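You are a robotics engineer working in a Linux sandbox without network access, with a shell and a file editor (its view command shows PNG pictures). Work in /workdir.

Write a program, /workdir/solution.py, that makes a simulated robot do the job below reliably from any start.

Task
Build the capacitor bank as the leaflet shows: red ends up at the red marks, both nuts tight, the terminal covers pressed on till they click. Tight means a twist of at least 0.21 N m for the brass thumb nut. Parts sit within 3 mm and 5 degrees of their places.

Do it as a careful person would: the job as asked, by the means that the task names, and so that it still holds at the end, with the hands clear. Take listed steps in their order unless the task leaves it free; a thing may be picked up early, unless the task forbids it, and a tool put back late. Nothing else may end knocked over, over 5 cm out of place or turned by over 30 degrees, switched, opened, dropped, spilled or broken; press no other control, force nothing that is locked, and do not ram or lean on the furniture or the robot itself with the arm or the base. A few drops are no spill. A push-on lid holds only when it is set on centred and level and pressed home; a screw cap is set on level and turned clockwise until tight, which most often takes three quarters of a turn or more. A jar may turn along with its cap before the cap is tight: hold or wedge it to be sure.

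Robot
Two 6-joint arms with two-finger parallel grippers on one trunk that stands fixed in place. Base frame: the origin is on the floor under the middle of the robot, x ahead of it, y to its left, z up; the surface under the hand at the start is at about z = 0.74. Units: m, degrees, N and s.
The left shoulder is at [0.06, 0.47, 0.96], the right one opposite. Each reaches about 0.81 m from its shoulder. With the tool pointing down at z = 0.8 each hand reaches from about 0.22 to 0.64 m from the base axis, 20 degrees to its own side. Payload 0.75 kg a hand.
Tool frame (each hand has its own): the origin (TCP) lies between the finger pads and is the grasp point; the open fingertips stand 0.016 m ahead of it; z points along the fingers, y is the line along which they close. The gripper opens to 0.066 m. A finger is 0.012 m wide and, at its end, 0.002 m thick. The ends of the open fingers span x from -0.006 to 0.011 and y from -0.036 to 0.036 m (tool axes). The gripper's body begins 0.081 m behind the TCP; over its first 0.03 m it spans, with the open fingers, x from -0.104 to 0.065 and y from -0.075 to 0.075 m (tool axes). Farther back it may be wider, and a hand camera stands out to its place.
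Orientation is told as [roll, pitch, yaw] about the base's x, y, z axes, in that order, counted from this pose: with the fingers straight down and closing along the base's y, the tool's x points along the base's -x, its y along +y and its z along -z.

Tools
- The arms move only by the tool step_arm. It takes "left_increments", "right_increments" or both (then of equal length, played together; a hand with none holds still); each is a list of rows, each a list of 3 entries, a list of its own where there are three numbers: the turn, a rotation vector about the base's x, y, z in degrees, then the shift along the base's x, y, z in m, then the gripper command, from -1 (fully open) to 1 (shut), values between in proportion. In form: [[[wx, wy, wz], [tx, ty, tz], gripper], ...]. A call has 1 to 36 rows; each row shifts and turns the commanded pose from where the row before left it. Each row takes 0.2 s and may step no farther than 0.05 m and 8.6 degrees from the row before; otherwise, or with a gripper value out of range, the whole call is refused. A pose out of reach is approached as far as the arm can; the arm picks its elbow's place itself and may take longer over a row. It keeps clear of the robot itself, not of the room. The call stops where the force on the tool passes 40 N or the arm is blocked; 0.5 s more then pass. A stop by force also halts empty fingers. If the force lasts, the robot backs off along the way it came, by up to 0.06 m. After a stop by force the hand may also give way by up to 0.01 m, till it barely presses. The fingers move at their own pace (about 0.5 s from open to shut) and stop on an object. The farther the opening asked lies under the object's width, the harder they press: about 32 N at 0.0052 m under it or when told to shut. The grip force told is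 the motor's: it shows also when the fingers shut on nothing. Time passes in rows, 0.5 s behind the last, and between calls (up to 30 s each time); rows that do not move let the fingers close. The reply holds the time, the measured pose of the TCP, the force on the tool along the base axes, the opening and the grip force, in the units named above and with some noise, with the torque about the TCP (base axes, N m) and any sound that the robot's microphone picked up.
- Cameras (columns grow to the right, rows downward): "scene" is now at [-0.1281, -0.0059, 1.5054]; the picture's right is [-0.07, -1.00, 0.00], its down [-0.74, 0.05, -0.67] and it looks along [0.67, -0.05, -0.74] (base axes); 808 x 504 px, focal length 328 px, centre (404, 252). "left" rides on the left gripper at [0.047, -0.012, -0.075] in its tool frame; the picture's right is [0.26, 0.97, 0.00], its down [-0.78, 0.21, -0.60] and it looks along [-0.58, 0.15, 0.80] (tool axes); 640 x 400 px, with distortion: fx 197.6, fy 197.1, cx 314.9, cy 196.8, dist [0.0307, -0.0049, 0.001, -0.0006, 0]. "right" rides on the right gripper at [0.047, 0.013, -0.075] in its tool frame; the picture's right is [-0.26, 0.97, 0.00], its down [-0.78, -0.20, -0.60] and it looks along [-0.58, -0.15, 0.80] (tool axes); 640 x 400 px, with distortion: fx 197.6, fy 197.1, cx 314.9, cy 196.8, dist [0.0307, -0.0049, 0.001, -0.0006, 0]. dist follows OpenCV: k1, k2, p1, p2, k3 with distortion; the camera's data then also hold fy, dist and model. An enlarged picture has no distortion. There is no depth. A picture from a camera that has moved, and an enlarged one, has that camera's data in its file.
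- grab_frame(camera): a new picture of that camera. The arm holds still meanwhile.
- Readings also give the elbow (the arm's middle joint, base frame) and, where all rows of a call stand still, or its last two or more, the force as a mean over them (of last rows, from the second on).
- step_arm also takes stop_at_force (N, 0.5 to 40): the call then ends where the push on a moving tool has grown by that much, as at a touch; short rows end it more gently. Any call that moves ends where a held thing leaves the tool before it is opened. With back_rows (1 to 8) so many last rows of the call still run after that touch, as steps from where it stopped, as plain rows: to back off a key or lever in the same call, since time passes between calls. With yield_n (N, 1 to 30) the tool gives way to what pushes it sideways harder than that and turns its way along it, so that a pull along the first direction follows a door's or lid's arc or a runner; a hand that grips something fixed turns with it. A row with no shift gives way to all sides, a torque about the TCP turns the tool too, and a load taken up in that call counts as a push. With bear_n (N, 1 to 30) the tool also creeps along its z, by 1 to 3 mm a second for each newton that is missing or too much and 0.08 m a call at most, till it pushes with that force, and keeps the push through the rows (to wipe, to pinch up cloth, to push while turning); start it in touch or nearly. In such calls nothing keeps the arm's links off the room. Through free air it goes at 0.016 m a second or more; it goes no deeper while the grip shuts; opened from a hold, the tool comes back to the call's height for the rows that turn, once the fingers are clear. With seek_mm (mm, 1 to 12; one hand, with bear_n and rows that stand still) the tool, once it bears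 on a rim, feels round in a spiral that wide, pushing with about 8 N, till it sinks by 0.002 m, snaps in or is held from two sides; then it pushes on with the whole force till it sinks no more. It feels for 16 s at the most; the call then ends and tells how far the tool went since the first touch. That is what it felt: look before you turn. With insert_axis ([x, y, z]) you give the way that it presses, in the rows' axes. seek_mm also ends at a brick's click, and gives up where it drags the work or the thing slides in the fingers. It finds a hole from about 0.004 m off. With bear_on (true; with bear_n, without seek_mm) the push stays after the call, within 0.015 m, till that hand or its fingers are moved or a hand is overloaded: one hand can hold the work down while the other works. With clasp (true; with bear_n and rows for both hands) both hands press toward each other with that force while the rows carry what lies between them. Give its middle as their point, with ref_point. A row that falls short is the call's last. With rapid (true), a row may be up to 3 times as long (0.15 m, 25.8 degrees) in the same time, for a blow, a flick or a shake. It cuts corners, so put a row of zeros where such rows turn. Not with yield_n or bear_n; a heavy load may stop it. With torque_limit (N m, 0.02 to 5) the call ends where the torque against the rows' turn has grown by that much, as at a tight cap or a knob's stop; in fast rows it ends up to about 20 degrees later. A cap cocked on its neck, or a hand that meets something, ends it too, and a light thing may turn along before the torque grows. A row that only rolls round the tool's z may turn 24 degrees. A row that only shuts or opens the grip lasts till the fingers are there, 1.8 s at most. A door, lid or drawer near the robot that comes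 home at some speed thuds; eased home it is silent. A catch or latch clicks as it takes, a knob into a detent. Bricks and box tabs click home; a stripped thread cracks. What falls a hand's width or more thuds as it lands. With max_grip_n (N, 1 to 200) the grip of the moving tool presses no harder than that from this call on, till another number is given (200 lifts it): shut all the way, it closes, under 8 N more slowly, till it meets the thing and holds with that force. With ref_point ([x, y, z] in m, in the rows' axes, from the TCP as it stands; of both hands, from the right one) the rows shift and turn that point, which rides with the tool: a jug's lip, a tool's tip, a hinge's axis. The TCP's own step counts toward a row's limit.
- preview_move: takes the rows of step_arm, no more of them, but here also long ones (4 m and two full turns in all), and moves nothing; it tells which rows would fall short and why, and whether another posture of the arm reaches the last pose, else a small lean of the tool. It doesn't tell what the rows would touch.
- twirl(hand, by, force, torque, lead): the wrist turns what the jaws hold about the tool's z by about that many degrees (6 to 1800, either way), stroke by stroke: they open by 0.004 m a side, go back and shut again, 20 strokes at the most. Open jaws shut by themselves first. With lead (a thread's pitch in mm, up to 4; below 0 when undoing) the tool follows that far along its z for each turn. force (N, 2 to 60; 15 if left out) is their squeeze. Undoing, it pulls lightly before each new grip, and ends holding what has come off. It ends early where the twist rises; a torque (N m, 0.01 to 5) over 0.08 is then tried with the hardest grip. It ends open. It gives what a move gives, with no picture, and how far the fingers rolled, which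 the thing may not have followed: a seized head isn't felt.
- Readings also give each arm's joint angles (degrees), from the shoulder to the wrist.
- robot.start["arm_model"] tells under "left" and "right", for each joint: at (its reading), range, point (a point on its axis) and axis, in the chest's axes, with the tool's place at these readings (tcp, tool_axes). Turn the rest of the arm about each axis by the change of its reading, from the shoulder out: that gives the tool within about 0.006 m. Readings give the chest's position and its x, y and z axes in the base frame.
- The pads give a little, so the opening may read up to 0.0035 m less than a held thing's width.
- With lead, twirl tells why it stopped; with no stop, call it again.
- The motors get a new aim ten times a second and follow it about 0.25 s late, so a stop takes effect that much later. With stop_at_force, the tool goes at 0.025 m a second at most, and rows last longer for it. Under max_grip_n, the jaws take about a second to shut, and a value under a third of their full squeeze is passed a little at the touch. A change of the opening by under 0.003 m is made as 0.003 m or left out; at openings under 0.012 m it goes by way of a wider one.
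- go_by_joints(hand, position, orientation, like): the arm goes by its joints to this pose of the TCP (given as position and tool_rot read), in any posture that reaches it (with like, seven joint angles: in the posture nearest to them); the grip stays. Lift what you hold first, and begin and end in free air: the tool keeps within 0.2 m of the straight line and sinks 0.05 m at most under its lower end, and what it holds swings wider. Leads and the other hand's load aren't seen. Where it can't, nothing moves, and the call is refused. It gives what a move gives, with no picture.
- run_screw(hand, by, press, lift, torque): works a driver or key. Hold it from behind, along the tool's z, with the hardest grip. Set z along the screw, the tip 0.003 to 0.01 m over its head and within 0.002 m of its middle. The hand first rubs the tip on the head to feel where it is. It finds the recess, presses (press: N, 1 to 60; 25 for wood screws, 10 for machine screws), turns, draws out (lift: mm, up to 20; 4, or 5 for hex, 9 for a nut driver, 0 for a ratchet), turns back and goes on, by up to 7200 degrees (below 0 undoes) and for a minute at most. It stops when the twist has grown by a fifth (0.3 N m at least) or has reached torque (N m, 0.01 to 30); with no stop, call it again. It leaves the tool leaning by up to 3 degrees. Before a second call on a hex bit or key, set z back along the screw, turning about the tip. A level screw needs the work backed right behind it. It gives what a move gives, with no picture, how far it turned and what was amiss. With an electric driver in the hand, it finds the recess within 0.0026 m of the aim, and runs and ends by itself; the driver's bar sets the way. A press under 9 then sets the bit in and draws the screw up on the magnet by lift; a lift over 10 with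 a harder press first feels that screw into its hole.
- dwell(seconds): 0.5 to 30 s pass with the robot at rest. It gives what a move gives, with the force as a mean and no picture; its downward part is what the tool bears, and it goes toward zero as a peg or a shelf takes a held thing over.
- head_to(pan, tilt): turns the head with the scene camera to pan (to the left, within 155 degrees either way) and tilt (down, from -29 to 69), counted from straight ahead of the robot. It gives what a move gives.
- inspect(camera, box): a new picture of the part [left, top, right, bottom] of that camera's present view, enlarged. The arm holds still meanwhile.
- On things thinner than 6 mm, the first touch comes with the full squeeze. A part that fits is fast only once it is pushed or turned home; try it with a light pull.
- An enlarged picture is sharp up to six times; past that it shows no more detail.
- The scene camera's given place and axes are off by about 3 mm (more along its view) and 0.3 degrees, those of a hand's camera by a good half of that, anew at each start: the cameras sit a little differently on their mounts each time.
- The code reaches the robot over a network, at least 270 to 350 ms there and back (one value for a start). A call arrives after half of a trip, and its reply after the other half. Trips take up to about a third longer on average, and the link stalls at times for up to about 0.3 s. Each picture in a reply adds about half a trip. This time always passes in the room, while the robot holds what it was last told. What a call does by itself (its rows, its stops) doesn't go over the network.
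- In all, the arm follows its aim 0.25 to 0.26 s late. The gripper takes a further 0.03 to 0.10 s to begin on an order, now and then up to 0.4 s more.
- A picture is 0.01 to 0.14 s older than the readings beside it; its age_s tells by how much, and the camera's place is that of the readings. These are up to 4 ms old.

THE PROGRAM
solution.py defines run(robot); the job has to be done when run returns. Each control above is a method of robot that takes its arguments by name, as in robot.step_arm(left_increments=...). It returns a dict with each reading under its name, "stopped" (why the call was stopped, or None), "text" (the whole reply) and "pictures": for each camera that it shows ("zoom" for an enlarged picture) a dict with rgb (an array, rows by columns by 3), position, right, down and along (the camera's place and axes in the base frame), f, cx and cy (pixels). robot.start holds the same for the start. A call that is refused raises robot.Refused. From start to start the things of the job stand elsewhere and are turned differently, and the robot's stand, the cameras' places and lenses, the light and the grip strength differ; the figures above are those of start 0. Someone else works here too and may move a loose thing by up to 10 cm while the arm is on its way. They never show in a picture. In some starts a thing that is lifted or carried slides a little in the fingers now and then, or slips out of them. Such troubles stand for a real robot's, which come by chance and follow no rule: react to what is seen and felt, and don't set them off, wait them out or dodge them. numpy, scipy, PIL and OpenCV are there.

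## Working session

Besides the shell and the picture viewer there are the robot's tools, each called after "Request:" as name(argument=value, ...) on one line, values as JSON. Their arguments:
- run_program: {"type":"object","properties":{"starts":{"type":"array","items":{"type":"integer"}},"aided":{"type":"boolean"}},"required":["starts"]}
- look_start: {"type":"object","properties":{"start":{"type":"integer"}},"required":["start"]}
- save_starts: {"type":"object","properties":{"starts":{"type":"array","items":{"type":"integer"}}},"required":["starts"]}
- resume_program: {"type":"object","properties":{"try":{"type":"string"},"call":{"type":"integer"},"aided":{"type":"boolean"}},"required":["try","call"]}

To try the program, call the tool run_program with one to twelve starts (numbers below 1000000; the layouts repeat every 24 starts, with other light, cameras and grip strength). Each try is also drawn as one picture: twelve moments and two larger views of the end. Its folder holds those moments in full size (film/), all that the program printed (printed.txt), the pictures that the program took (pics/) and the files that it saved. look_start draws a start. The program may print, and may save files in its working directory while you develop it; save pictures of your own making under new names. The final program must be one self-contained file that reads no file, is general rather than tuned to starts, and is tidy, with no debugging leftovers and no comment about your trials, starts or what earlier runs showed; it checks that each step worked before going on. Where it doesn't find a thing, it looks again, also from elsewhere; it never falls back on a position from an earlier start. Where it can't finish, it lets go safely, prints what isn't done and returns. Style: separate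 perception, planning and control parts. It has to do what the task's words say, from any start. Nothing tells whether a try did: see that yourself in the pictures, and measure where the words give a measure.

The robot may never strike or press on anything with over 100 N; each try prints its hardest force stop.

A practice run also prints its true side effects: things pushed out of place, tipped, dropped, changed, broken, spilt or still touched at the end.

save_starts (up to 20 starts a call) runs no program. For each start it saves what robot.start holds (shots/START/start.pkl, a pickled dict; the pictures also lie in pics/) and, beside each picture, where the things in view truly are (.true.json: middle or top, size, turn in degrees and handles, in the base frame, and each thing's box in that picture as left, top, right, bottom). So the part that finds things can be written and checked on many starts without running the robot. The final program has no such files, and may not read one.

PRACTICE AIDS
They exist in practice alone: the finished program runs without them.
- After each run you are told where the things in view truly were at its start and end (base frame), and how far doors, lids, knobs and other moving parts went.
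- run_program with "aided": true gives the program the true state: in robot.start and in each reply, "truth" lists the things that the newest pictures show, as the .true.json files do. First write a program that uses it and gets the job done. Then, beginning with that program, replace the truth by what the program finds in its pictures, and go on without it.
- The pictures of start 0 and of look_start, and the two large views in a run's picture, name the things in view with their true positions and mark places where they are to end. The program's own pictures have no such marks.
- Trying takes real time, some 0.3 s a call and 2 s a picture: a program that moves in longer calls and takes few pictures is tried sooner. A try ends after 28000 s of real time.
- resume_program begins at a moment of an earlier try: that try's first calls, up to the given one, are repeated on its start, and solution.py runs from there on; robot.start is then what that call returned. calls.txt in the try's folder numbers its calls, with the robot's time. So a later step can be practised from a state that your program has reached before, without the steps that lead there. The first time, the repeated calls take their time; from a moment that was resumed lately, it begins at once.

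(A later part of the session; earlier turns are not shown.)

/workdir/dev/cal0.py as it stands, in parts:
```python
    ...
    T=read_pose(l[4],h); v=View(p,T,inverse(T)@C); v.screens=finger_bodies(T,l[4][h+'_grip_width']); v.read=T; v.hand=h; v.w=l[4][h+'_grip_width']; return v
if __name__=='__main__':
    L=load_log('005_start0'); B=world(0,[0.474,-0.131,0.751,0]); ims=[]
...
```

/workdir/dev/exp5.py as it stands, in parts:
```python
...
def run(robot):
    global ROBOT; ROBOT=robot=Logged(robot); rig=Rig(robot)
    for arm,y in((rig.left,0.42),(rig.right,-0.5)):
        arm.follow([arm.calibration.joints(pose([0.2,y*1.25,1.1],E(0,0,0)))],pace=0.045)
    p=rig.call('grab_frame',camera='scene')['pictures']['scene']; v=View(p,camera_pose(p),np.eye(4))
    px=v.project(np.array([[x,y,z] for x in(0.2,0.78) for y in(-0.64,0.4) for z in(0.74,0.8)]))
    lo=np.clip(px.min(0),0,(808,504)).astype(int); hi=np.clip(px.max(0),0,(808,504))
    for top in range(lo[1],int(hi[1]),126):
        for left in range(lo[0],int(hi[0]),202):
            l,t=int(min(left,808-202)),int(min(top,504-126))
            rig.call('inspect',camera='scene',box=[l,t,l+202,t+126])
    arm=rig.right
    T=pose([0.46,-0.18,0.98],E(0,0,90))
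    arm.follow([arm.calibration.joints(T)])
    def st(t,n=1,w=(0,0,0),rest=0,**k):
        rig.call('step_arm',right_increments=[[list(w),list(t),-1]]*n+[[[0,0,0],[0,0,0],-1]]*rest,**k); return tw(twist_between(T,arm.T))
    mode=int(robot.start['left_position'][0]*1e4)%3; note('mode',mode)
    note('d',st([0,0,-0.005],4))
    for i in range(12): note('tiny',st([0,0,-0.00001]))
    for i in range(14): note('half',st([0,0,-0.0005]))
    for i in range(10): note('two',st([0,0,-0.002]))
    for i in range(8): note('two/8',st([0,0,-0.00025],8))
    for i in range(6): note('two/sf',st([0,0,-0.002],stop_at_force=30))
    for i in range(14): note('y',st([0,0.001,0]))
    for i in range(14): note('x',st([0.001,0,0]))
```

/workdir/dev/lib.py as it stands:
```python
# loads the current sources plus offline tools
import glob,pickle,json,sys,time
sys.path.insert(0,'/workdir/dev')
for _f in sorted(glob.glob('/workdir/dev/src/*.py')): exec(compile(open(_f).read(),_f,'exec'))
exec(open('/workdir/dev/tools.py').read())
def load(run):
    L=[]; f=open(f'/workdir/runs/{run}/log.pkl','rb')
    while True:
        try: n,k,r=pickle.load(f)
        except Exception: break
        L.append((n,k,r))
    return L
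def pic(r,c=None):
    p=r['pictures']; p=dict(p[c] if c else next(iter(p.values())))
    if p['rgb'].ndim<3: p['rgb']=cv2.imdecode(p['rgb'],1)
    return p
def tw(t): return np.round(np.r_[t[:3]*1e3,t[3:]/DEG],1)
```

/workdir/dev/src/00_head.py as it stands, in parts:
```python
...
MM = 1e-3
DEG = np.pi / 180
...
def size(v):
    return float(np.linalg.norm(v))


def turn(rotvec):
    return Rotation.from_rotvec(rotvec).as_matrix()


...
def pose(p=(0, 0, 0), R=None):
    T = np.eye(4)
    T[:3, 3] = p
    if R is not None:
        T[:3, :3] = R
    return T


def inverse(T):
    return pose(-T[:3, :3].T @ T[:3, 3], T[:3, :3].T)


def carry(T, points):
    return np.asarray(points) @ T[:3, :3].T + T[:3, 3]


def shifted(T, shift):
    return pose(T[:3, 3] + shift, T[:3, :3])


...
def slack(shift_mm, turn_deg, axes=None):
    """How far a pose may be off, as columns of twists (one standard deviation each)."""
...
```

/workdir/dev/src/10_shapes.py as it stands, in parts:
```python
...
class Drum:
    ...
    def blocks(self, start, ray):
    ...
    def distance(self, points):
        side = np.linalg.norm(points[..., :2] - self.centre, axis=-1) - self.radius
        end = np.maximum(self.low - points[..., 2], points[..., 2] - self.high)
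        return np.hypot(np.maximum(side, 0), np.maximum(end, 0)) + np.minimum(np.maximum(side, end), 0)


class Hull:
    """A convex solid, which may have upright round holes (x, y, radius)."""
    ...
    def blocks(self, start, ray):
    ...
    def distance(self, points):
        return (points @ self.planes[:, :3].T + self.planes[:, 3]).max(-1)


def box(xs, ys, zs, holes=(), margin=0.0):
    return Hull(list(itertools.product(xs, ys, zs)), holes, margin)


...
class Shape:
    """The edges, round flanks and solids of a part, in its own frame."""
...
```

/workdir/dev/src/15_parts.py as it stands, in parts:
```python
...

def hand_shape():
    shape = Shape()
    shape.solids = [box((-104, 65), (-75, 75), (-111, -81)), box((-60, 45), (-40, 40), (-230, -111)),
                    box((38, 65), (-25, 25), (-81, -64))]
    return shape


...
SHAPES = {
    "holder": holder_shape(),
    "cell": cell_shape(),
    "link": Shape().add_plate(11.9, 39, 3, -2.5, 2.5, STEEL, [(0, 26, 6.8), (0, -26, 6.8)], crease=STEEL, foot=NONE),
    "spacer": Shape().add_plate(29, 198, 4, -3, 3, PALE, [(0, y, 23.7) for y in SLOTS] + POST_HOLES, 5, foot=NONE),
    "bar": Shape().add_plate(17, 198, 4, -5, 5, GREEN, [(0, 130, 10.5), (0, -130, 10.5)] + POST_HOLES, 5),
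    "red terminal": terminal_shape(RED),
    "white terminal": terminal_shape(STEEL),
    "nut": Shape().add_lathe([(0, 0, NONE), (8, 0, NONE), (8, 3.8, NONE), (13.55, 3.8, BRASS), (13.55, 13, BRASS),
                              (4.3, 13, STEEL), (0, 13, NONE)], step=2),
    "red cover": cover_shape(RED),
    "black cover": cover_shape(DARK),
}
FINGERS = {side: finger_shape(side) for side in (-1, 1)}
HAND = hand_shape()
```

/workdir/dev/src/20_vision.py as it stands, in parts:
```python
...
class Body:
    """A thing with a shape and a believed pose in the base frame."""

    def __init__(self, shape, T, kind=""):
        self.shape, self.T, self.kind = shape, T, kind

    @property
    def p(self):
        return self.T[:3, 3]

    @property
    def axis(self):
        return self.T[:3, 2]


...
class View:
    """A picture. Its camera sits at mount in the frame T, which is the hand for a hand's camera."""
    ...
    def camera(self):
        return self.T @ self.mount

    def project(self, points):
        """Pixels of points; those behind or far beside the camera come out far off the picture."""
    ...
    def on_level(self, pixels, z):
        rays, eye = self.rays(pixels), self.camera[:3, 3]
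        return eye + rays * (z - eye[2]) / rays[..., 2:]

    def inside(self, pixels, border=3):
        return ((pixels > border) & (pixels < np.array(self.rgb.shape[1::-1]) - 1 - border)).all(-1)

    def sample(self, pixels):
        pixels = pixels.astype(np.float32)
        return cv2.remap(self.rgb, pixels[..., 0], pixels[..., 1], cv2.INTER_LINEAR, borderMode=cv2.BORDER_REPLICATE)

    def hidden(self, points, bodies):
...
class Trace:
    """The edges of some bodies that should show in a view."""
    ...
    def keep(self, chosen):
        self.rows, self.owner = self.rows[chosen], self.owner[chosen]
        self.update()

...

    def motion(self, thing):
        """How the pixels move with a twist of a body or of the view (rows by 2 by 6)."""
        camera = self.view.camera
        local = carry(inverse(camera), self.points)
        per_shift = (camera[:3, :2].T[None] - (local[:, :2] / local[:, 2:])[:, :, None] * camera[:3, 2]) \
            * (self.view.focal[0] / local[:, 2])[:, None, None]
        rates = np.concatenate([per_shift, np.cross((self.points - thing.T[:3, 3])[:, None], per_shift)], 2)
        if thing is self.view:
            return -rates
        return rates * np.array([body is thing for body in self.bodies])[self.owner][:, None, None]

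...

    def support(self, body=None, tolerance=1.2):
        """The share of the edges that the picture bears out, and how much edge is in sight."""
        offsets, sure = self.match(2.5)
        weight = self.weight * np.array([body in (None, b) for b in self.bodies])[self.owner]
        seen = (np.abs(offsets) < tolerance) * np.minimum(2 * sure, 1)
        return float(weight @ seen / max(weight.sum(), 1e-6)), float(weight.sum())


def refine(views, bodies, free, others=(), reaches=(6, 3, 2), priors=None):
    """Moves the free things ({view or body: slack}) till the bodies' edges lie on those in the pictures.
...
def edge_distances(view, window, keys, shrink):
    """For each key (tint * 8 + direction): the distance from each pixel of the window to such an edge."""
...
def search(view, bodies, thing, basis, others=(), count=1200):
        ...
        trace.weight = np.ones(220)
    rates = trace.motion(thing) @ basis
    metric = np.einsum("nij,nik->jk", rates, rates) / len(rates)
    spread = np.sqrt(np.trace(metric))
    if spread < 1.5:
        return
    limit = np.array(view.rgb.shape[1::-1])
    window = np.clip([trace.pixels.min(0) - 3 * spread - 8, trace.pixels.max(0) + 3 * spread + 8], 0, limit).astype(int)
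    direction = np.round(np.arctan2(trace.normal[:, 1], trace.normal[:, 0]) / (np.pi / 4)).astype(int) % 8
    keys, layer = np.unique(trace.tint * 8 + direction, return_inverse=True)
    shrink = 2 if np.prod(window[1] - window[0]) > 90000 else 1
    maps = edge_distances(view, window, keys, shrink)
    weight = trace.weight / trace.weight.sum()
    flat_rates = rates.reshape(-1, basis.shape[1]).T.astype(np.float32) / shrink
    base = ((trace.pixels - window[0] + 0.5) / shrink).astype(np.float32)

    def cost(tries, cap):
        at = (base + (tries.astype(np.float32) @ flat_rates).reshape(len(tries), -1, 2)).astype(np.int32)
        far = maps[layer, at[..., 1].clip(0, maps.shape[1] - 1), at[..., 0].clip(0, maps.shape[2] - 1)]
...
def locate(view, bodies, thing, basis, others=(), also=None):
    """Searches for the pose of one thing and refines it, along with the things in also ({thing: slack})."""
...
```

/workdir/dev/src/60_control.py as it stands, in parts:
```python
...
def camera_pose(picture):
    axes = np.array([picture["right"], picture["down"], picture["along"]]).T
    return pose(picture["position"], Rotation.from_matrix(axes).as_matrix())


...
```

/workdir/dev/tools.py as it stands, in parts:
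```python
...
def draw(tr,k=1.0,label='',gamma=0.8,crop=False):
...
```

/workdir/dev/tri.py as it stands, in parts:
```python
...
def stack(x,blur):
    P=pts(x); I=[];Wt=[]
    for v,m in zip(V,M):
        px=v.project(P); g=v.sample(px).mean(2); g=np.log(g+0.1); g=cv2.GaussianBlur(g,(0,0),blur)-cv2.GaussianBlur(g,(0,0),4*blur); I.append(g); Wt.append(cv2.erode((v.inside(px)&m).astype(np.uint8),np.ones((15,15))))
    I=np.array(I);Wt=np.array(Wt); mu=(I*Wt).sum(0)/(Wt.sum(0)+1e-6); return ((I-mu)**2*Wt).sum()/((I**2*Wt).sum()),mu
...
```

View /workdir/dev/a.png

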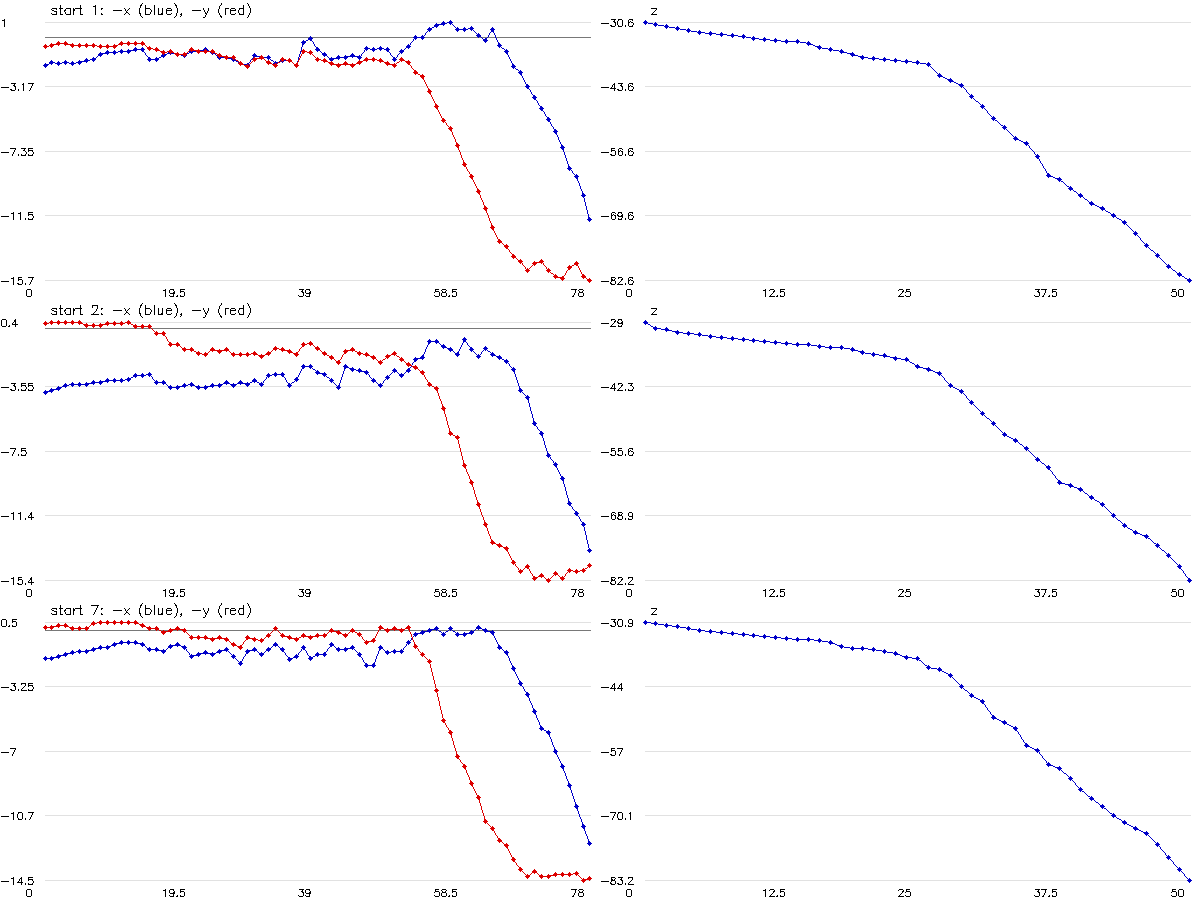

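```bash
cd /workdir/dev; cat > src/25_finder.py <<'E'
# ======================================================================================
# Perception: finding the parts on the table
# ======================================================================================

TABLE = 0.74
BENCH = np.array([[0.20, -0.66], [0.78, 0.40]])   # the corners of the stretch of table that is searched
COUNTS = {"holder": 1, "bar": 1, "spacer": 1, "cell": 6, "link": 5, "red terminal": 1, "white terminal": 1, "nut": 2,
          "red cover": 1, "black cover": 1}
ON_SIDE = turn(Y * np.pi / 2)
UPSIDE_DOWN = turn(X * np.pi)


def rest_poses(kind, fallen=False):
    """The ways in which a part may lie over the base's origin: as it was laid out, or after a fall."""
    def ways(height, R=np.eye(3), yaws=(0,)):
        return [pose((0, 0, TABLE + height * MM), turn(Z * yaw * DEG) @ R) for yaw in yaws]

    if kind == "holder":
        return ways(14, yaws=[a + b for a in (0, 180) for b in range(-8, 9, 2)])
    if kind in ("spacer", "bar"):
        return ways(20, yaws=range(-90, 90, 2) if fallen else range(-10, 11, 2))
    if kind == "cell":
        return ways(52) + ways(52, UPSIDE_DOWN) + ways(23, ON_SIDE, range(0, 360, 18))
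    if kind == "link":
        return ways(2.5 if fallen else 16.5, yaws=range(0, 180, 12))
    if not fallen:
        return ways(0)
    if kind == "nut":
        return ways(13, UPSIDE_DOWN) + ways(13.5, ON_SIDE, range(0, 360, 30))
    if kind.endswith("cover"):
        return ways(20.8, UPSIDE_DOWN) + ways(10, ON_SIDE, range(0, 360, 30))
    return ways(13, turn(Y * 108 * DEG), range(0, 360, 24))


def lying_slack(body, shift_mm, yaw_deg, height_mm=1.0, tilt_deg=0.3):
    """The slack of a thing that lies on something level."""
    return slack(np.array([shift_mm, shift_mm, height_mm]), np.array([tilt_deg, tilt_deg, yaw_deg]))


def stitch(wide, tiles):
    """Joins enlarged pictures, given by their boxes, into one, with the brightness of the wide picture."""
    boxes = np.array(list(tiles))
    zoom = round(next(iter(tiles.values()))["f"] / wide["f"])
    left, top = boxes[:, :2].min(0)
    rgb = np.zeros((*(boxes[:, 2:].max(0) - (left, top))[::-1] * zoom, 3), np.float32)
    for (x0, y0, x1, y1), tile in tiles.items():
        model = wide["rgb"][y0:y1, x0:x1]
        small = cv2.resize(tile["rgb"], model.shape[1::-1], interpolation=cv2.INTER_AREA)
        fair = np.maximum(model, small).max(2) < 245
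        gain = (model[fair].sum(0) + 1.0) / (small[fair].sum(0) + 1.0)
        rgb[(y0 - top) * zoom:(y1 - top) * zoom, (x0 - left) * zoom:(x1 - left) * zoom] = tile["rgb"] * gain
    return dict(wide, rgb=rgb, f=wide["f"] * zoom, cx=(wide["cx"] - left) * zoom, cy=(wide["cy"] - top) * zoom)


def white_of(view):
    """The colour in which a camera sees the pale table."""
    spots = np.stack(np.meshgrid(*np.linspace(*BENCH, 60).T, [TABLE]), -1).reshape(-1, 3)
    pixels = view.project(spots)
    colours = view.sample(pixels[view.inside(pixels)][None])[0]
    colours = colours[(colours.max(1) < 0.98) & (colours.min(1) > 0.55 * colours.max(1))]
    white = np.median(colours[colours.sum(1) >= np.median(colours.sum(1))], 0) if len(colours) > 30 else np.ones(3)
    return white / white.max()


def overlap(a, b):
    """Whether two bodies take up the same room."""
    return any(solid.distance(carry(inverse(one.T), other.p + 3 * MM * Z)) < 0
               for one, other in ((a, b), (b, a)) for solid in one.shape.solids) or size(a.p - b.p) < 18 * MM


class Finder:
    """Searches a view for parts, by the distance of their edges from those in the picture."""

    PATCH, STEP, SHRINK = 0.10, 0.004, 2

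    def __init__(self, view):
        self.view = view
        self.maps = edge_distances(view, ((0, 0), view.rgb.shape[1::-1]), np.arange(56), self.SHRINK)

    def guesses(self, kind, rests, area, count):
        """The likeliest poses of a kind of part within an area."""
        view, dice, found = self.view, np.random.default_rng(0), []
        steps = np.arange(-self.PATCH / 2, self.PATCH / 2, self.STEP)
        offsets = np.stack(np.meshgrid(steps, steps, [0]), -1).reshape(-1, 3)
        for x, y in itertools.product(*(np.arange(a + self.PATCH / 2, b + self.PATCH / 2, self.PATCH) for a, b in area.T)):
            for rest in rests:
                body = Body(SHAPES[kind], shifted(rest, (x, y, 0)))
                trace = Trace(view, [body])
                if len(trace.rows) < 12:
                    continue
                trace.keep(dice.choice(len(trace.rows), 48, p=trace.weight / trace.weight.sum()))
                local = carry(inverse(view.camera), trace.points).astype(np.float32) \
                    + (offsets @ view.camera[:3, :3]).astype(np.float32)[:, None]
                columns, rows = (((local[..., k] / local[..., 2] * view.focal[k] + view.centre[k]) / self.SHRINK)
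                                 .astype(np.int32).clip(0, self.maps.shape[2 - k] - 1) for k in (0, 1))
                cap = 1.6 * self.STEP * view.focal[0] / local[0, 0, 2]
                cost = np.minimum(self.maps[trace.keys, rows, columns] / cap, 1).mean(1)
                for _ in range(3):
                    best = np.argmin(cost)
                    found.append((cost[best], shifted(body.T, offsets[best])))
                    cost[np.abs(offsets - offsets[best]).max(1) < 0.015] = 1
        poses = []
        for _, T in sorted(found, key=lambda item: item[0]):
            if sum(size(T[:3, 3] - other[:3, 3]) < 0.02 for other in poses) < 2:
                poses.append(T)
            if len(poses) == count:
                break
        return poses

    def find(self, kind, count, known, area=BENCH, fallen=False):
        """Up to count parts of a kind, other than the known bodies."""
        long = kind in ("holder", "spacer", "bar")
        pool, found = [], []
        for T in self.guesses(kind, rest_poses(kind, fallen), area, 10 + 4 * count + len(known)):
            body = Body(SHAPES[kind], T, kind)
            if not any(overlap(body, other) for other in known):
                locate(self.view, [body], body, lying_slack(body, 3, 1.5 if long else 8), known)
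                pool.append(body)
        while pool and len(found) < count:
            marks = [Trace(self.view, [body], known + found).support(doubt=6)[0] for body in pool]
            note(kind, np.sort(marks)[::-1][:5], pool[np.argmax(marks)].p)  #DEV
            if max(marks) < 0.5:
                break
            found.append(pool[np.argmax(marks)])
            pool = [body for body in pool if not overlap(body, found[-1])]
        return found
E
python3 - <<'E'
import re
s=open('src/20_vision.py').read()
s=s.replace('''    def motion(self, thing):''','''    @property
    def keys(self):
        """For each edge: its tint * 8 + the direction of its normal, in eighths of a turn."""
        return self.tint * 8 + np.round(np.arctan2(self.normal[:, 1], self.normal[:, 0]) / (np.pi / 4)).astype(int) % 8

    def motion(self, thing):''')
s=s.replace('''    direction = np.round(np.arctan2(trace.normal[:, 1], trace.normal[:, 0]) / (np.pi / 4)).astype(int) % 8
    keys, layer = np.unique(trace.tint * 8 + direction, return_inverse=True)
''','''    keys, layer = np.unique(trace.keys, return_inverse=True)
''')
s=s.replace('''def support(self, body=None, tolerance=1.2):''','''def support(self, body=None, tolerance=1.2, doubt=1e-6):''').replace("max(weight.sum(), 1e-6))","(weight.sum() + doubt))")
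open('src/20_vision.py','w').write(s)
E
cat > t_find.py <<'E'
exec(open('/workdir/dev/lib.py').read())
def note(*a): print('   ',*a)
def mosaic(run):
    L=load(run); wide=[pic(r) for n,k,r in L if n=='grab_frame'][0]
    tiles={tuple(k['box']):pic(r) for n,k,r in L[:14] if n=='inspect'}
    p=stitch(wide,tiles); v=View(p,camera_pose(p),np.eye(4)); w=white_of(v)
    return View(p,camera_pose(p),np.eye(4),w),w
if __name__=='__main__':
  for run in sys.argv[1:]:
    v,w=mosaic(run); print(run,v.rgb.shape,w); t=time.time(); F=Finder(v); known=[]; print(time.time()-t)
    for kind,n in COUNTS.items():
        known+=F.find(kind,n,known); print(kind,'%.1f s'%(time.time()-t))
        if kind=='holder': refine([v],known,{v:slack(4,0.35),known[0]:lying_slack(known[0],8,2,0.05,0.01)})
    cv2.imwrite(f'f_{run}.jpg',draw(Trace(v,known)))
E
python3 t_find.py 009_start1
```

```text
009_start1 (1484, 2424, 3) [1.   0.93 0.84]
0.6222648620605469
    holder [0.94 0.94 0.35 0.34 0.31] [ 0.47 -0.13  0.76]
holder 8.7 s
    bar [0.95 0.95 0.82 0.79 0.76] [ 0.65 -0.13  0.76]
bar 11.9 s
    spacer [0.98 0.97 0.79 0.79 0.78] [ 0.57 -0.13  0.76]
spacer 15.3 s
    cell [0.82 0.82 0.82 0.82 0.82] [0.39 0.04 0.76]
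    cell [0.82 0.82 0.82 0.82 0.74] [0.32 0.27 0.76]
    cell [0.82 0.82 0.74 0.74 0.73] [0.68 0.14 0.76]
    cell [0.74 0.74 0.73 0.57 0.56] [0.48 0.23 0.79]
    cell [0.74 0.73 0.69 0.66 0.62] [0.4  0.15 0.79]
    cell [0.69 0.66 0.62 0.61 0.6 ] [0.55 0.23 0.79]
cell 22.6 s
    link [0.89 0.88 0.85 0.68 0.65] [ 0.34 -0.27  0.76]
    link [0.88 0.85 0.68 0.65 0.65] [ 0.34 -0.22  0.76]
    link [0.85 0.68 0.65 0.65 0.63] [ 0.33 -0.12  0.76]
    link [0.68 0.65 0.65 0.63 0.63] [ 0.74 -0.23  0.76]
    link [0.65 0.63 0.63 0.59 0.59] [ 0.74 -0.29  0.76]
link 26.6 s
    red terminal [0.8  0.51 0.38 0.35 0.35] [ 0.67 -0.42  0.74]
red terminal 27.9 s
    white terminal [0.81 0.37 0.36 0.32 0.27] [ 0.58 -0.43  0.74]
white terminal 29.2 s
    nut [0.81 0.79 0.79 0.41 0.35] [ 0.43 -0.43  0.74]
    nut [0.79 0.79 0.41 0.35 0.32] [ 0.37 -0.46  0.74]
nut 30.6 s
    red cover [0.78 0.41 0.34 0.32 0.29] [ 0.51 -0.4   0.74]
red cover 31.6 s
    black cover [0.79 0.67 0.51 0.41 0.36] [ 0.44 -0.49  0.74]
black cover 32.4 s
```

```bash
cd /workdir/dev; python3 -m cProfile -s tottime t_find.py 009_start2 | grep -v '^    [a-z]' | head -36
```

```text
009_start2 (1368, 2424, 3) [1.   0.94 0.84]
0.539332389831543
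holder 9.2 s
bar 12.4 s
spacer 16.1 s
cell 24.8 s
link 29.7 s
red terminal 31.2 s
white terminal 32.7 s
nut 34.5 s
red cover 35.6 s
black cover 36.8 s
         11236190 function calls (11218457 primitive calls) in 37.775 seconds

   Ordered by: internal time

   ncalls  tottime  percall  cumtime  percall filename:lineno(function)
       10    5.781    0.578   22.338    2.234 25_finder.py:80(guesses)
   792618    4.299    0.000    4.299    0.000 {method 'reduce' of 'numpy.ufunc' objects}
    28952    3.340    0.000    3.340    0.000 {built-in method numpy._core._multiarray_umath.c_einsum}
    89232    2.787    0.000    4.312    0.000 10_shapes.py:18(blocks)
    40846    1.819    0.000    3.880    0.000 10_shapes.py:44(blocks)
     1984    1.415    0.001    1.812    0.001 20_vision.py:252(cost)
    81487    1.322    0.000    2.557    0.000 20_vision.py:50(project)
     6742    1.175    0.000    3.440    0.001 10_shapes.py:133(outline)
    27162    1.017    0.000    8.173    0.000 20_vision.py:110(update)
    38098    0.803    0.000    1.097    0.000 _index_tricks_impl.py:344(__getitem__)
   168262    0.761    0.000    0.782    0.000 00_head.py:65(carry)
     2923    0.718    0.000    0.718    0.000 {distanceTransform}
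    16236    0.710    0.000    1.019    0.000 25_finder.py:94(<genexpr>)
   102862    0.679    0.000    0.756    0.000 _methods.py:98(_clip)
   194401    0.676    0.000    1.765    0.000 _linalg.py:2623(norm)
   147930    0.563    0.000    1.114    0.000 00_head.py:61(inverse)
     6723    0.441    0.000    9.152    0.001 20_vision.py:80(hidden)
      249    0.388    0.002    1.597    0.006 20_vision.py:209(edge_distances)
   180119    0.330    0.000    0.448    0.000 _twodim_base_impl.py:176(eye)
```

```bash
cd /workdir/dev; python3 - <<'E'
exec(open('/workdir/dev/lib.py').read())
st=pickle.load(open('/workdir/shots/0/start.pkl','rb')); p=st['pictures']['scene']; v=View(p,camera_pose(p),np.eye(4))
for z in (0.80,0.833,0.86): print(z, v.on_level([[200,380],[404,377],[560,372]],z).round(3).tolist())
L=load('008_start6'); T=[pic(r) for n,k,r in L if n=='inspect']
v=View(T[3],camera_pose(T[3]),np.eye(4)); v2=View(T[4],camera_pose(T[4]),np.eye(4))
for z in (0.80,0.833,0.86): print(z, v.on_level([[160,938-504],[800,808-504]],z).round(3).tolist(), v2.on_level([[1580-808,648-504]],z).round(3))
v=View(T[0],camera_pose(T[0]),np.eye(4));v1=View(T[1],camera_pose(T[1]),np.eye(4))
print('table corners',v.on_level([[203,202]],0.74),v1.on_level([[1255-808,47]],0.74))
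print('leaflet foot',v.on_level([[505,336]],0.74),v1.on_level([[1067-808,246]],0.74))
E
head -c 1500 truth.txt
```

```text
0.8 [[0.174, 0.409, 0.8], [0.148, -0.028, 0.8], [0.134, -0.368, 0.8]]
0.833 [[0.16, 0.39, 0.833], [0.135, -0.027, 0.833], [0.121, -0.351, 0.833]]
0.86 [[0.148, 0.374, 0.86], [0.124, -0.026, 0.86], [0.111, -0.337, 0.86]]
0.8 [[0.196, 0.322, 0.8], [0.195, -0.013, 0.8]] [[ 0.19 -0.47  0.8 ]]
0.833 [[0.18, 0.306, 0.833], [0.179, -0.013, 0.833]] [[ 0.18 -0.45  0.83]]
0.86 [[0.167, 0.293, 0.86], [0.166, -0.013, 0.86]] [[ 0.17 -0.43  0.86]]
table corners [[0.84 0.35 0.74]] [[ 0.84 -0.51  0.74]]
leaflet foot [[0.65 0.13 0.74]] [[ 0.64 -0.29  0.74]]
0 [0.3385, 0.1026, 1.0134] [0.4088, -0.3158, 1.0501] [-4.3, 47.6] [-0.1281 -0.0059  1.5054] 327.9
     {'name': 'capacitor cell', 'centre': [0.32, 0.221, 0.763], 'size': [0.046, 0.046, 0.089], 'yaw': 1.0, 'tilt': 90}
     {'name': 'capacitor cell', 'centre': [0.471, 0.228, 0.792], 'size': [0.046, 0.046, 0.089], 'yaw': 74.0, 'tilt': 180}
     {'name': 'capacitor cell', 'centre': [0.355, 0.043, 0.763], 'size': [0.046, 0.046, 0.089], 'yaw': -65.0, 'tilt': 90}
     {'name': 'capacitor cell', 'centre': [0.395, 0.152, 0.792], 'size': [0.046, 0.046, 0.089], 'yaw': 102.0, 'tilt': 180}
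     {'name': 'capacitor cell', 'centre': [0.657, 0.183, 0.763], 'size': [0.046, 0.046, 0.089], 'yaw': -54.0, 'tilt': 90}
     {'name': 'capacitor cell', 'centre': [0.547, 0.228, 0.792], 'size': [0.046, 0.046, 0.089], 'yaw': 130.0, 'tilt': 180}
     {'name': 'link bar', 'centre': [0.329, -0.099, 0.756], 'size': [0.078, 0.024, 0.005], 'yaw': 3.0, 'tilt': 0}
     {'name': 'link bar', 'centre': [0.331, -0.151, 0.756], 'size': [0.078, 0.024, 0.005], 'yaw': 0.0, 'tilt': 0}
     {'name': 'link bar', 'centre': [0.332, -0.203, 0.756], 'size': [0.078, 0.024, 0.005], 'yaw': 2.0, 'tilt': 0}
     {'name': 'link bar', 'centre': [0.334, -0.255, 0.756], 'size': [0.078, 0.024, 0.005], 'yaw': 4.0, 'tilt': 0}
     {'name': 'link bar', 'centre': [0.336, -0.307, 0.756], 'size': [0.078, 0.024, 0.005], 'yaw': 1.0, 'tilt': 0}
     {'name': 'cell spacer', 'centre': [0.564, -0.163, 0.759], 'size': [0.396, 0.058, 0.006], 'yaw': 
```

```bash
cd /workdir/dev; python3 - <<'E'
s=open('src/15_parts.py').read()
s=s.replace('''def hand_shape():
    shape = Shape()
    shape.solids = [box((-104, 65), (-75, 75), (-111, -81)), box((-60, 45), (-40, 40), (-230, -111)),
                    box((38, 65), (-25, 25), (-81, -64))]
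    return shape
''','''def blocks(*solids):
    """A shape without edges: it only hides things and stands in the way."""
    shape = Shape()
    shape.solids = list(solids)
    return shape
''')
s=s.replace('''HAND = hand_shape()''','''HAND = blocks(box((-104, 65), (-75, 75), (-111, -81)), box((-60, 45), (-40, 40), (-230, -111)),
              box((38, 65), (-25, 25), (-81, -64)))
DECK = blocks(box((-400, 185), (-700, 700), (700, 835)))   # the robot's own, in the base frame
LEAFLET = blocks(Hull([(x, y, z) for x, z in [(211, -14), (355, 256), (355, -14)] for y in (-212, 212)]))   # from the holder''')
open('src/15_parts.py','w').write(s)
s=open('src/25_finder.py').read()
s=s.replace("PATCH, STEP, SHRINK = 0.10, 0.004, 2","PATCH, STEP, SHRINK = 0.15, 0.005, 2")
s=s.replace('''    def guesses(self, kind, rests, area, count):''','''    def guesses(self, kind, rests, area, known, count):''')
s=s.replace('''            for rest in rests:
                body = Body(SHAPES[kind], shifted(rest, (x, y, 0)))
                trace = Trace(view, [body])
                if len(trace.rows) < 12:
                    continue
''','''            taken = view.hidden(offsets + (x, y, rests[0][2, 3] + 0.012), [b for b in known if b.kind != "cell"])
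            for rest in rests:
                body = Body(SHAPES[kind], shifted(rest, (x, y, 0)))
                trace = Trace(view, [body])
                if len(trace.rows) < 12 or taken.all():
                    continue
''')
s=s.replace('''1).mean(1)
                for _ in range(3):''','''1).mean(1) + taken
                for _ in range(4):''')
s=s.replace("area, 10 + 4 * count + len(known)):","area, known, 2 + 4 * count + len(known) // 2):")
s=s.replace("range(-8, 9, 2)","range(-6, 7, 3)").replace("range(-90, 90, 2) if fallen else range(-10, 11, 2)","range(-90, 90, 3) if fallen else range(-9, 10, 3)")
open('src/25_finder.py','w').write(s)
s=open('t_find.py').read()
s=s.replace("0.05,0.01)})","0.05,0.01)}); known.append(Body(LEAFLET,pose(known[0].p),'leaflet'))").replace("; print(kind,'%.1f s'%(time.time()-t))","").replace("    cv2.imwrite","    print('%.1f s'%(time.time()-t)); known=[b for b in known if len(b.shape.edges)]; pickle.dump((v.T,[(b.kind,b.T) for b in known]),open(f'f_{run}.pkl','wb'))\n    cv2.imwrite")
s=s.replace("def note(*a): print('   ',*a)","def note(*a): print(a[0],a[1][:3],end=' | ')")
open('t_find.py','w').write(s)
E
(python3 t_find.py 009_start1 009_start2 009_start7 > a.txt &  python3 t_find.py 009_start10 009_start11 009_start13 008_start6 > b.txt; wait); cat a.txt b.txt
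```

```text
009_start1 (1484, 2424, 3) [1.   0.93 0.84]
0.6019265651702881
holder [0.95 0.94 0.94] | bar [0.95 0.95 0.79] | spacer [0.98 0.98 0.79] | cell [0.82 0.82 0.82] | cell [0.82 0.82 0.82] | cell [0.82 0.81 0.76] | cell [0.76 0.74 0.58] | cell [0.74 0.7  0.55] | cell [0.7  0.63 0.61] | link [0.88 0.86 0.85] | link [0.86 0.85 0.85] | link [0.85 0.81 0.62] | link [0.81 0.62 0.59] | link [0.62 0.59 0.58] | red terminal [0.8  0.5  0.39] | white terminal [0.81 0.26 0.25] | nut [0.81 0.79 0.3 ] | nut [0.79 0.3  0.28] | red cover [0.78 0.32 0.29] | black cover [0.79 0.44 0.36] | 25.9 s
009_start2 (1368, 2424, 3) [1.   0.94 0.84]
0.45920753479003906
holder [0.93 0.93 0.35] | bar [0.95 0.94 0.8 ] | spacer [0.98 0.98 0.78] | cell [0.78 0.74 0.74] | cell [0.74 0.74 0.73] | cell [0.74 0.73 0.73] | cell [0.73 0.73 0.73] | cell [0.74 0.73 0.73] | cell [0.73 0.73 0.72] | link [0.91 0.9  0.86] | link [0.9  0.86 0.64] | link [0.86 0.64 0.62] | link [0.64 0.62 0.61] | link [0.62 0.61 0.61] | red terminal [0.85 0.52 0.41] | white terminal [0.81 0.37 0.37] | nut [0.86 0.86 0.84] | nut [0.84 0.36 0.31] | red cover [0.82 0.31 0.25] | black cover [0.83 0.39 0.39] | 25.2 s
009_start7 (1336, 2424, 3) [1.   0.87 0.8 ]
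0.5203936100006104
holder [0.93 0.93 0.37] | bar [0.96 0.81 0.79] | spacer [0.97 0.97 0.79] | cell [0.81 0.8  0.78] | cell [0.78 0.74 0.72] | cell [0.74 0.72 0.71] | cell [0.72 0.71 0.7 ] | cell [0.71 0.58 0.52] | cell [0.68 0.6  0.55] | link [0.84 0.65 0.6 ] | link [0.65 0.6  0.58] | link [0.6  0.58 0.57] | link [0.58 0.57 0.57] | link [0.57 0.57 0.56] | red terminal [0.81 0.51 0.38] | white terminal [0.81 0.41 0.39] | nut [0.85 0.85 0.32] | nut [0.85 0.32 0.32] | red cover [0.79 0.34 0.27] | black cover [0.81 0.47 0.38] | 26.5 s
009_start10 (1308, 2424, 3) [1.   0.95 0.87]
0.5465915203094482
holder [0.94 0.94 0.32] | bar [0.96 0.95 0.83] | spacer [0.98 0.98 0.8 ] | cell [0.76 0.72 0.72] | cell [0.72 0.72 0.7 ] | cell [0.72 0.7  0.65] | cell [0.7  0.65 0.61] | cell [0.77 0.61 0.61] | cell [0.77 0.76 0.7 ] | link [0.67 0.66 0.62] | link [0.62 0.61 0.61] | link [0.61 0.61 0.59] | link [0.61 0.59 0.59] | link [0.59 0.59 0.57] | red terminal [0.8  0.49 0.39] | white terminal [0.75 0.42 0.38] | nut [0.83 0.82 0.45] | nut [0.82 0.45 0.31] | red cover [0.77 0.48 0.25] | black cover [0.78 0.45 0.44] | 25.8 s
009_start11 (1388, 1616, 3) [1.   0.98 0.93]
0.3347034454345703
holder [0.94 0.94 0.31] | bar [0.93 0.93 0.77] | spacer [0.97 0.97 0.8 ] | cell [0.81 0.81 0.74] | cell [0.74 0.7  0.7 ] | cell [0.7  0.7  0.69] | cell [0.7  0.63 0.59] | cell [0.66 0.66 0.64] | cell [0.64 0.63 0.59] | link [0.83 0.73 0.65] | link [0.73 0.65 0.63] | link [0.65 0.63 0.63] | link [0.63 0.63 0.62] | link [0.63 0.62 0.56] | red terminal [0.79 0.49 0.38] | white terminal [0.79 0.39 0.37] | nut [0.8  0.32 0.32] | nut [0.32 0.32 0.3 ] | red cover [0.76 0.76 0.36] | black cover [0.75 0.42 0.33] | 23.9 s
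009_start13 (1512, 2424, 3) [1.   0.96 0.88]
0.5867493152618408
holder [0.94 0.94 0.34] | bar [0.94 0.94 0.79] | spacer [0.98 0.98 0.8 ] | cell [0.75 0.67 0.66] | cell [0.67 0.66 0.63] | cell [0.63 0.62 0.6 ] | cell [0.62 0.6  0.58] | cell [0.66 0.58 0.58] | cell [0.58 0.58 0.28] | link [0.87 0.86 0.86] | link [0.86 0.86 0.86] | link [0.86 0.84 0.71] | link [0.84 0.71 0.68] | link [0.71 0.68 0.68] | red terminal [0.81 0.52 0.51] | white terminal [0.81 0.8  0.38] | nut [0.85 0.82 0.31] | nut [0.82 0.31 0.3 ] | red cover [0.71 0.5  0.35] | black cover [0.7  0.47 0.47] | 24.6 s
008_start6 (1008, 2424, 3) [1.   0.95 0.88]
0.7300422191619873
holder [0.94 0.94 0.46] | bar [0.92 0.82 0.8 ] | spacer [0.97 0.97 0.79] | cell [0.77 0.75 0.75] | cell [0.75 0.72 0.72] | cell [0.72 0.72 0.62] | cell [0.66 0.64 0.62] | cell [0.62 0.59 0.59] | cell [0.68 0.68 0.59] | link [0.85 0.84 0.64] | link [0.84 0.64 0.62] | link [0.64 0.62 0.6 ] | link [0.62 0.6  0.57] | link [0.6  0.57 0.53] | red terminal [0.8 0.8 0.5] | white terminal [0.79 0.41 0.29] | nut [0.82 0.78 0.31] | nut [0.78 0.31 0.3 ] | red cover [0.79 0.53 0.38] | black cover [0.78 0.47 0.39] | 18.2 s
```

```bash
cd /workdir/dev; python3 - <<'E'
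import cv2
from plot import grid
ims=[]
for r in ('009_start10','009_start11'):
    im=cv2.imread(f'f_{r}.jpg'); print(im.shape); ims.append(im[150:1150,0:1600])
cv2.imwrite('a.png',cv2.resize(cv2.vconcat(ims),None,fx=0.8,fy=0.8,interpolation=cv2.INTER_AREA))
E
```

```text
(1308, 2424, 3)
(1388, 1616, 3)
```

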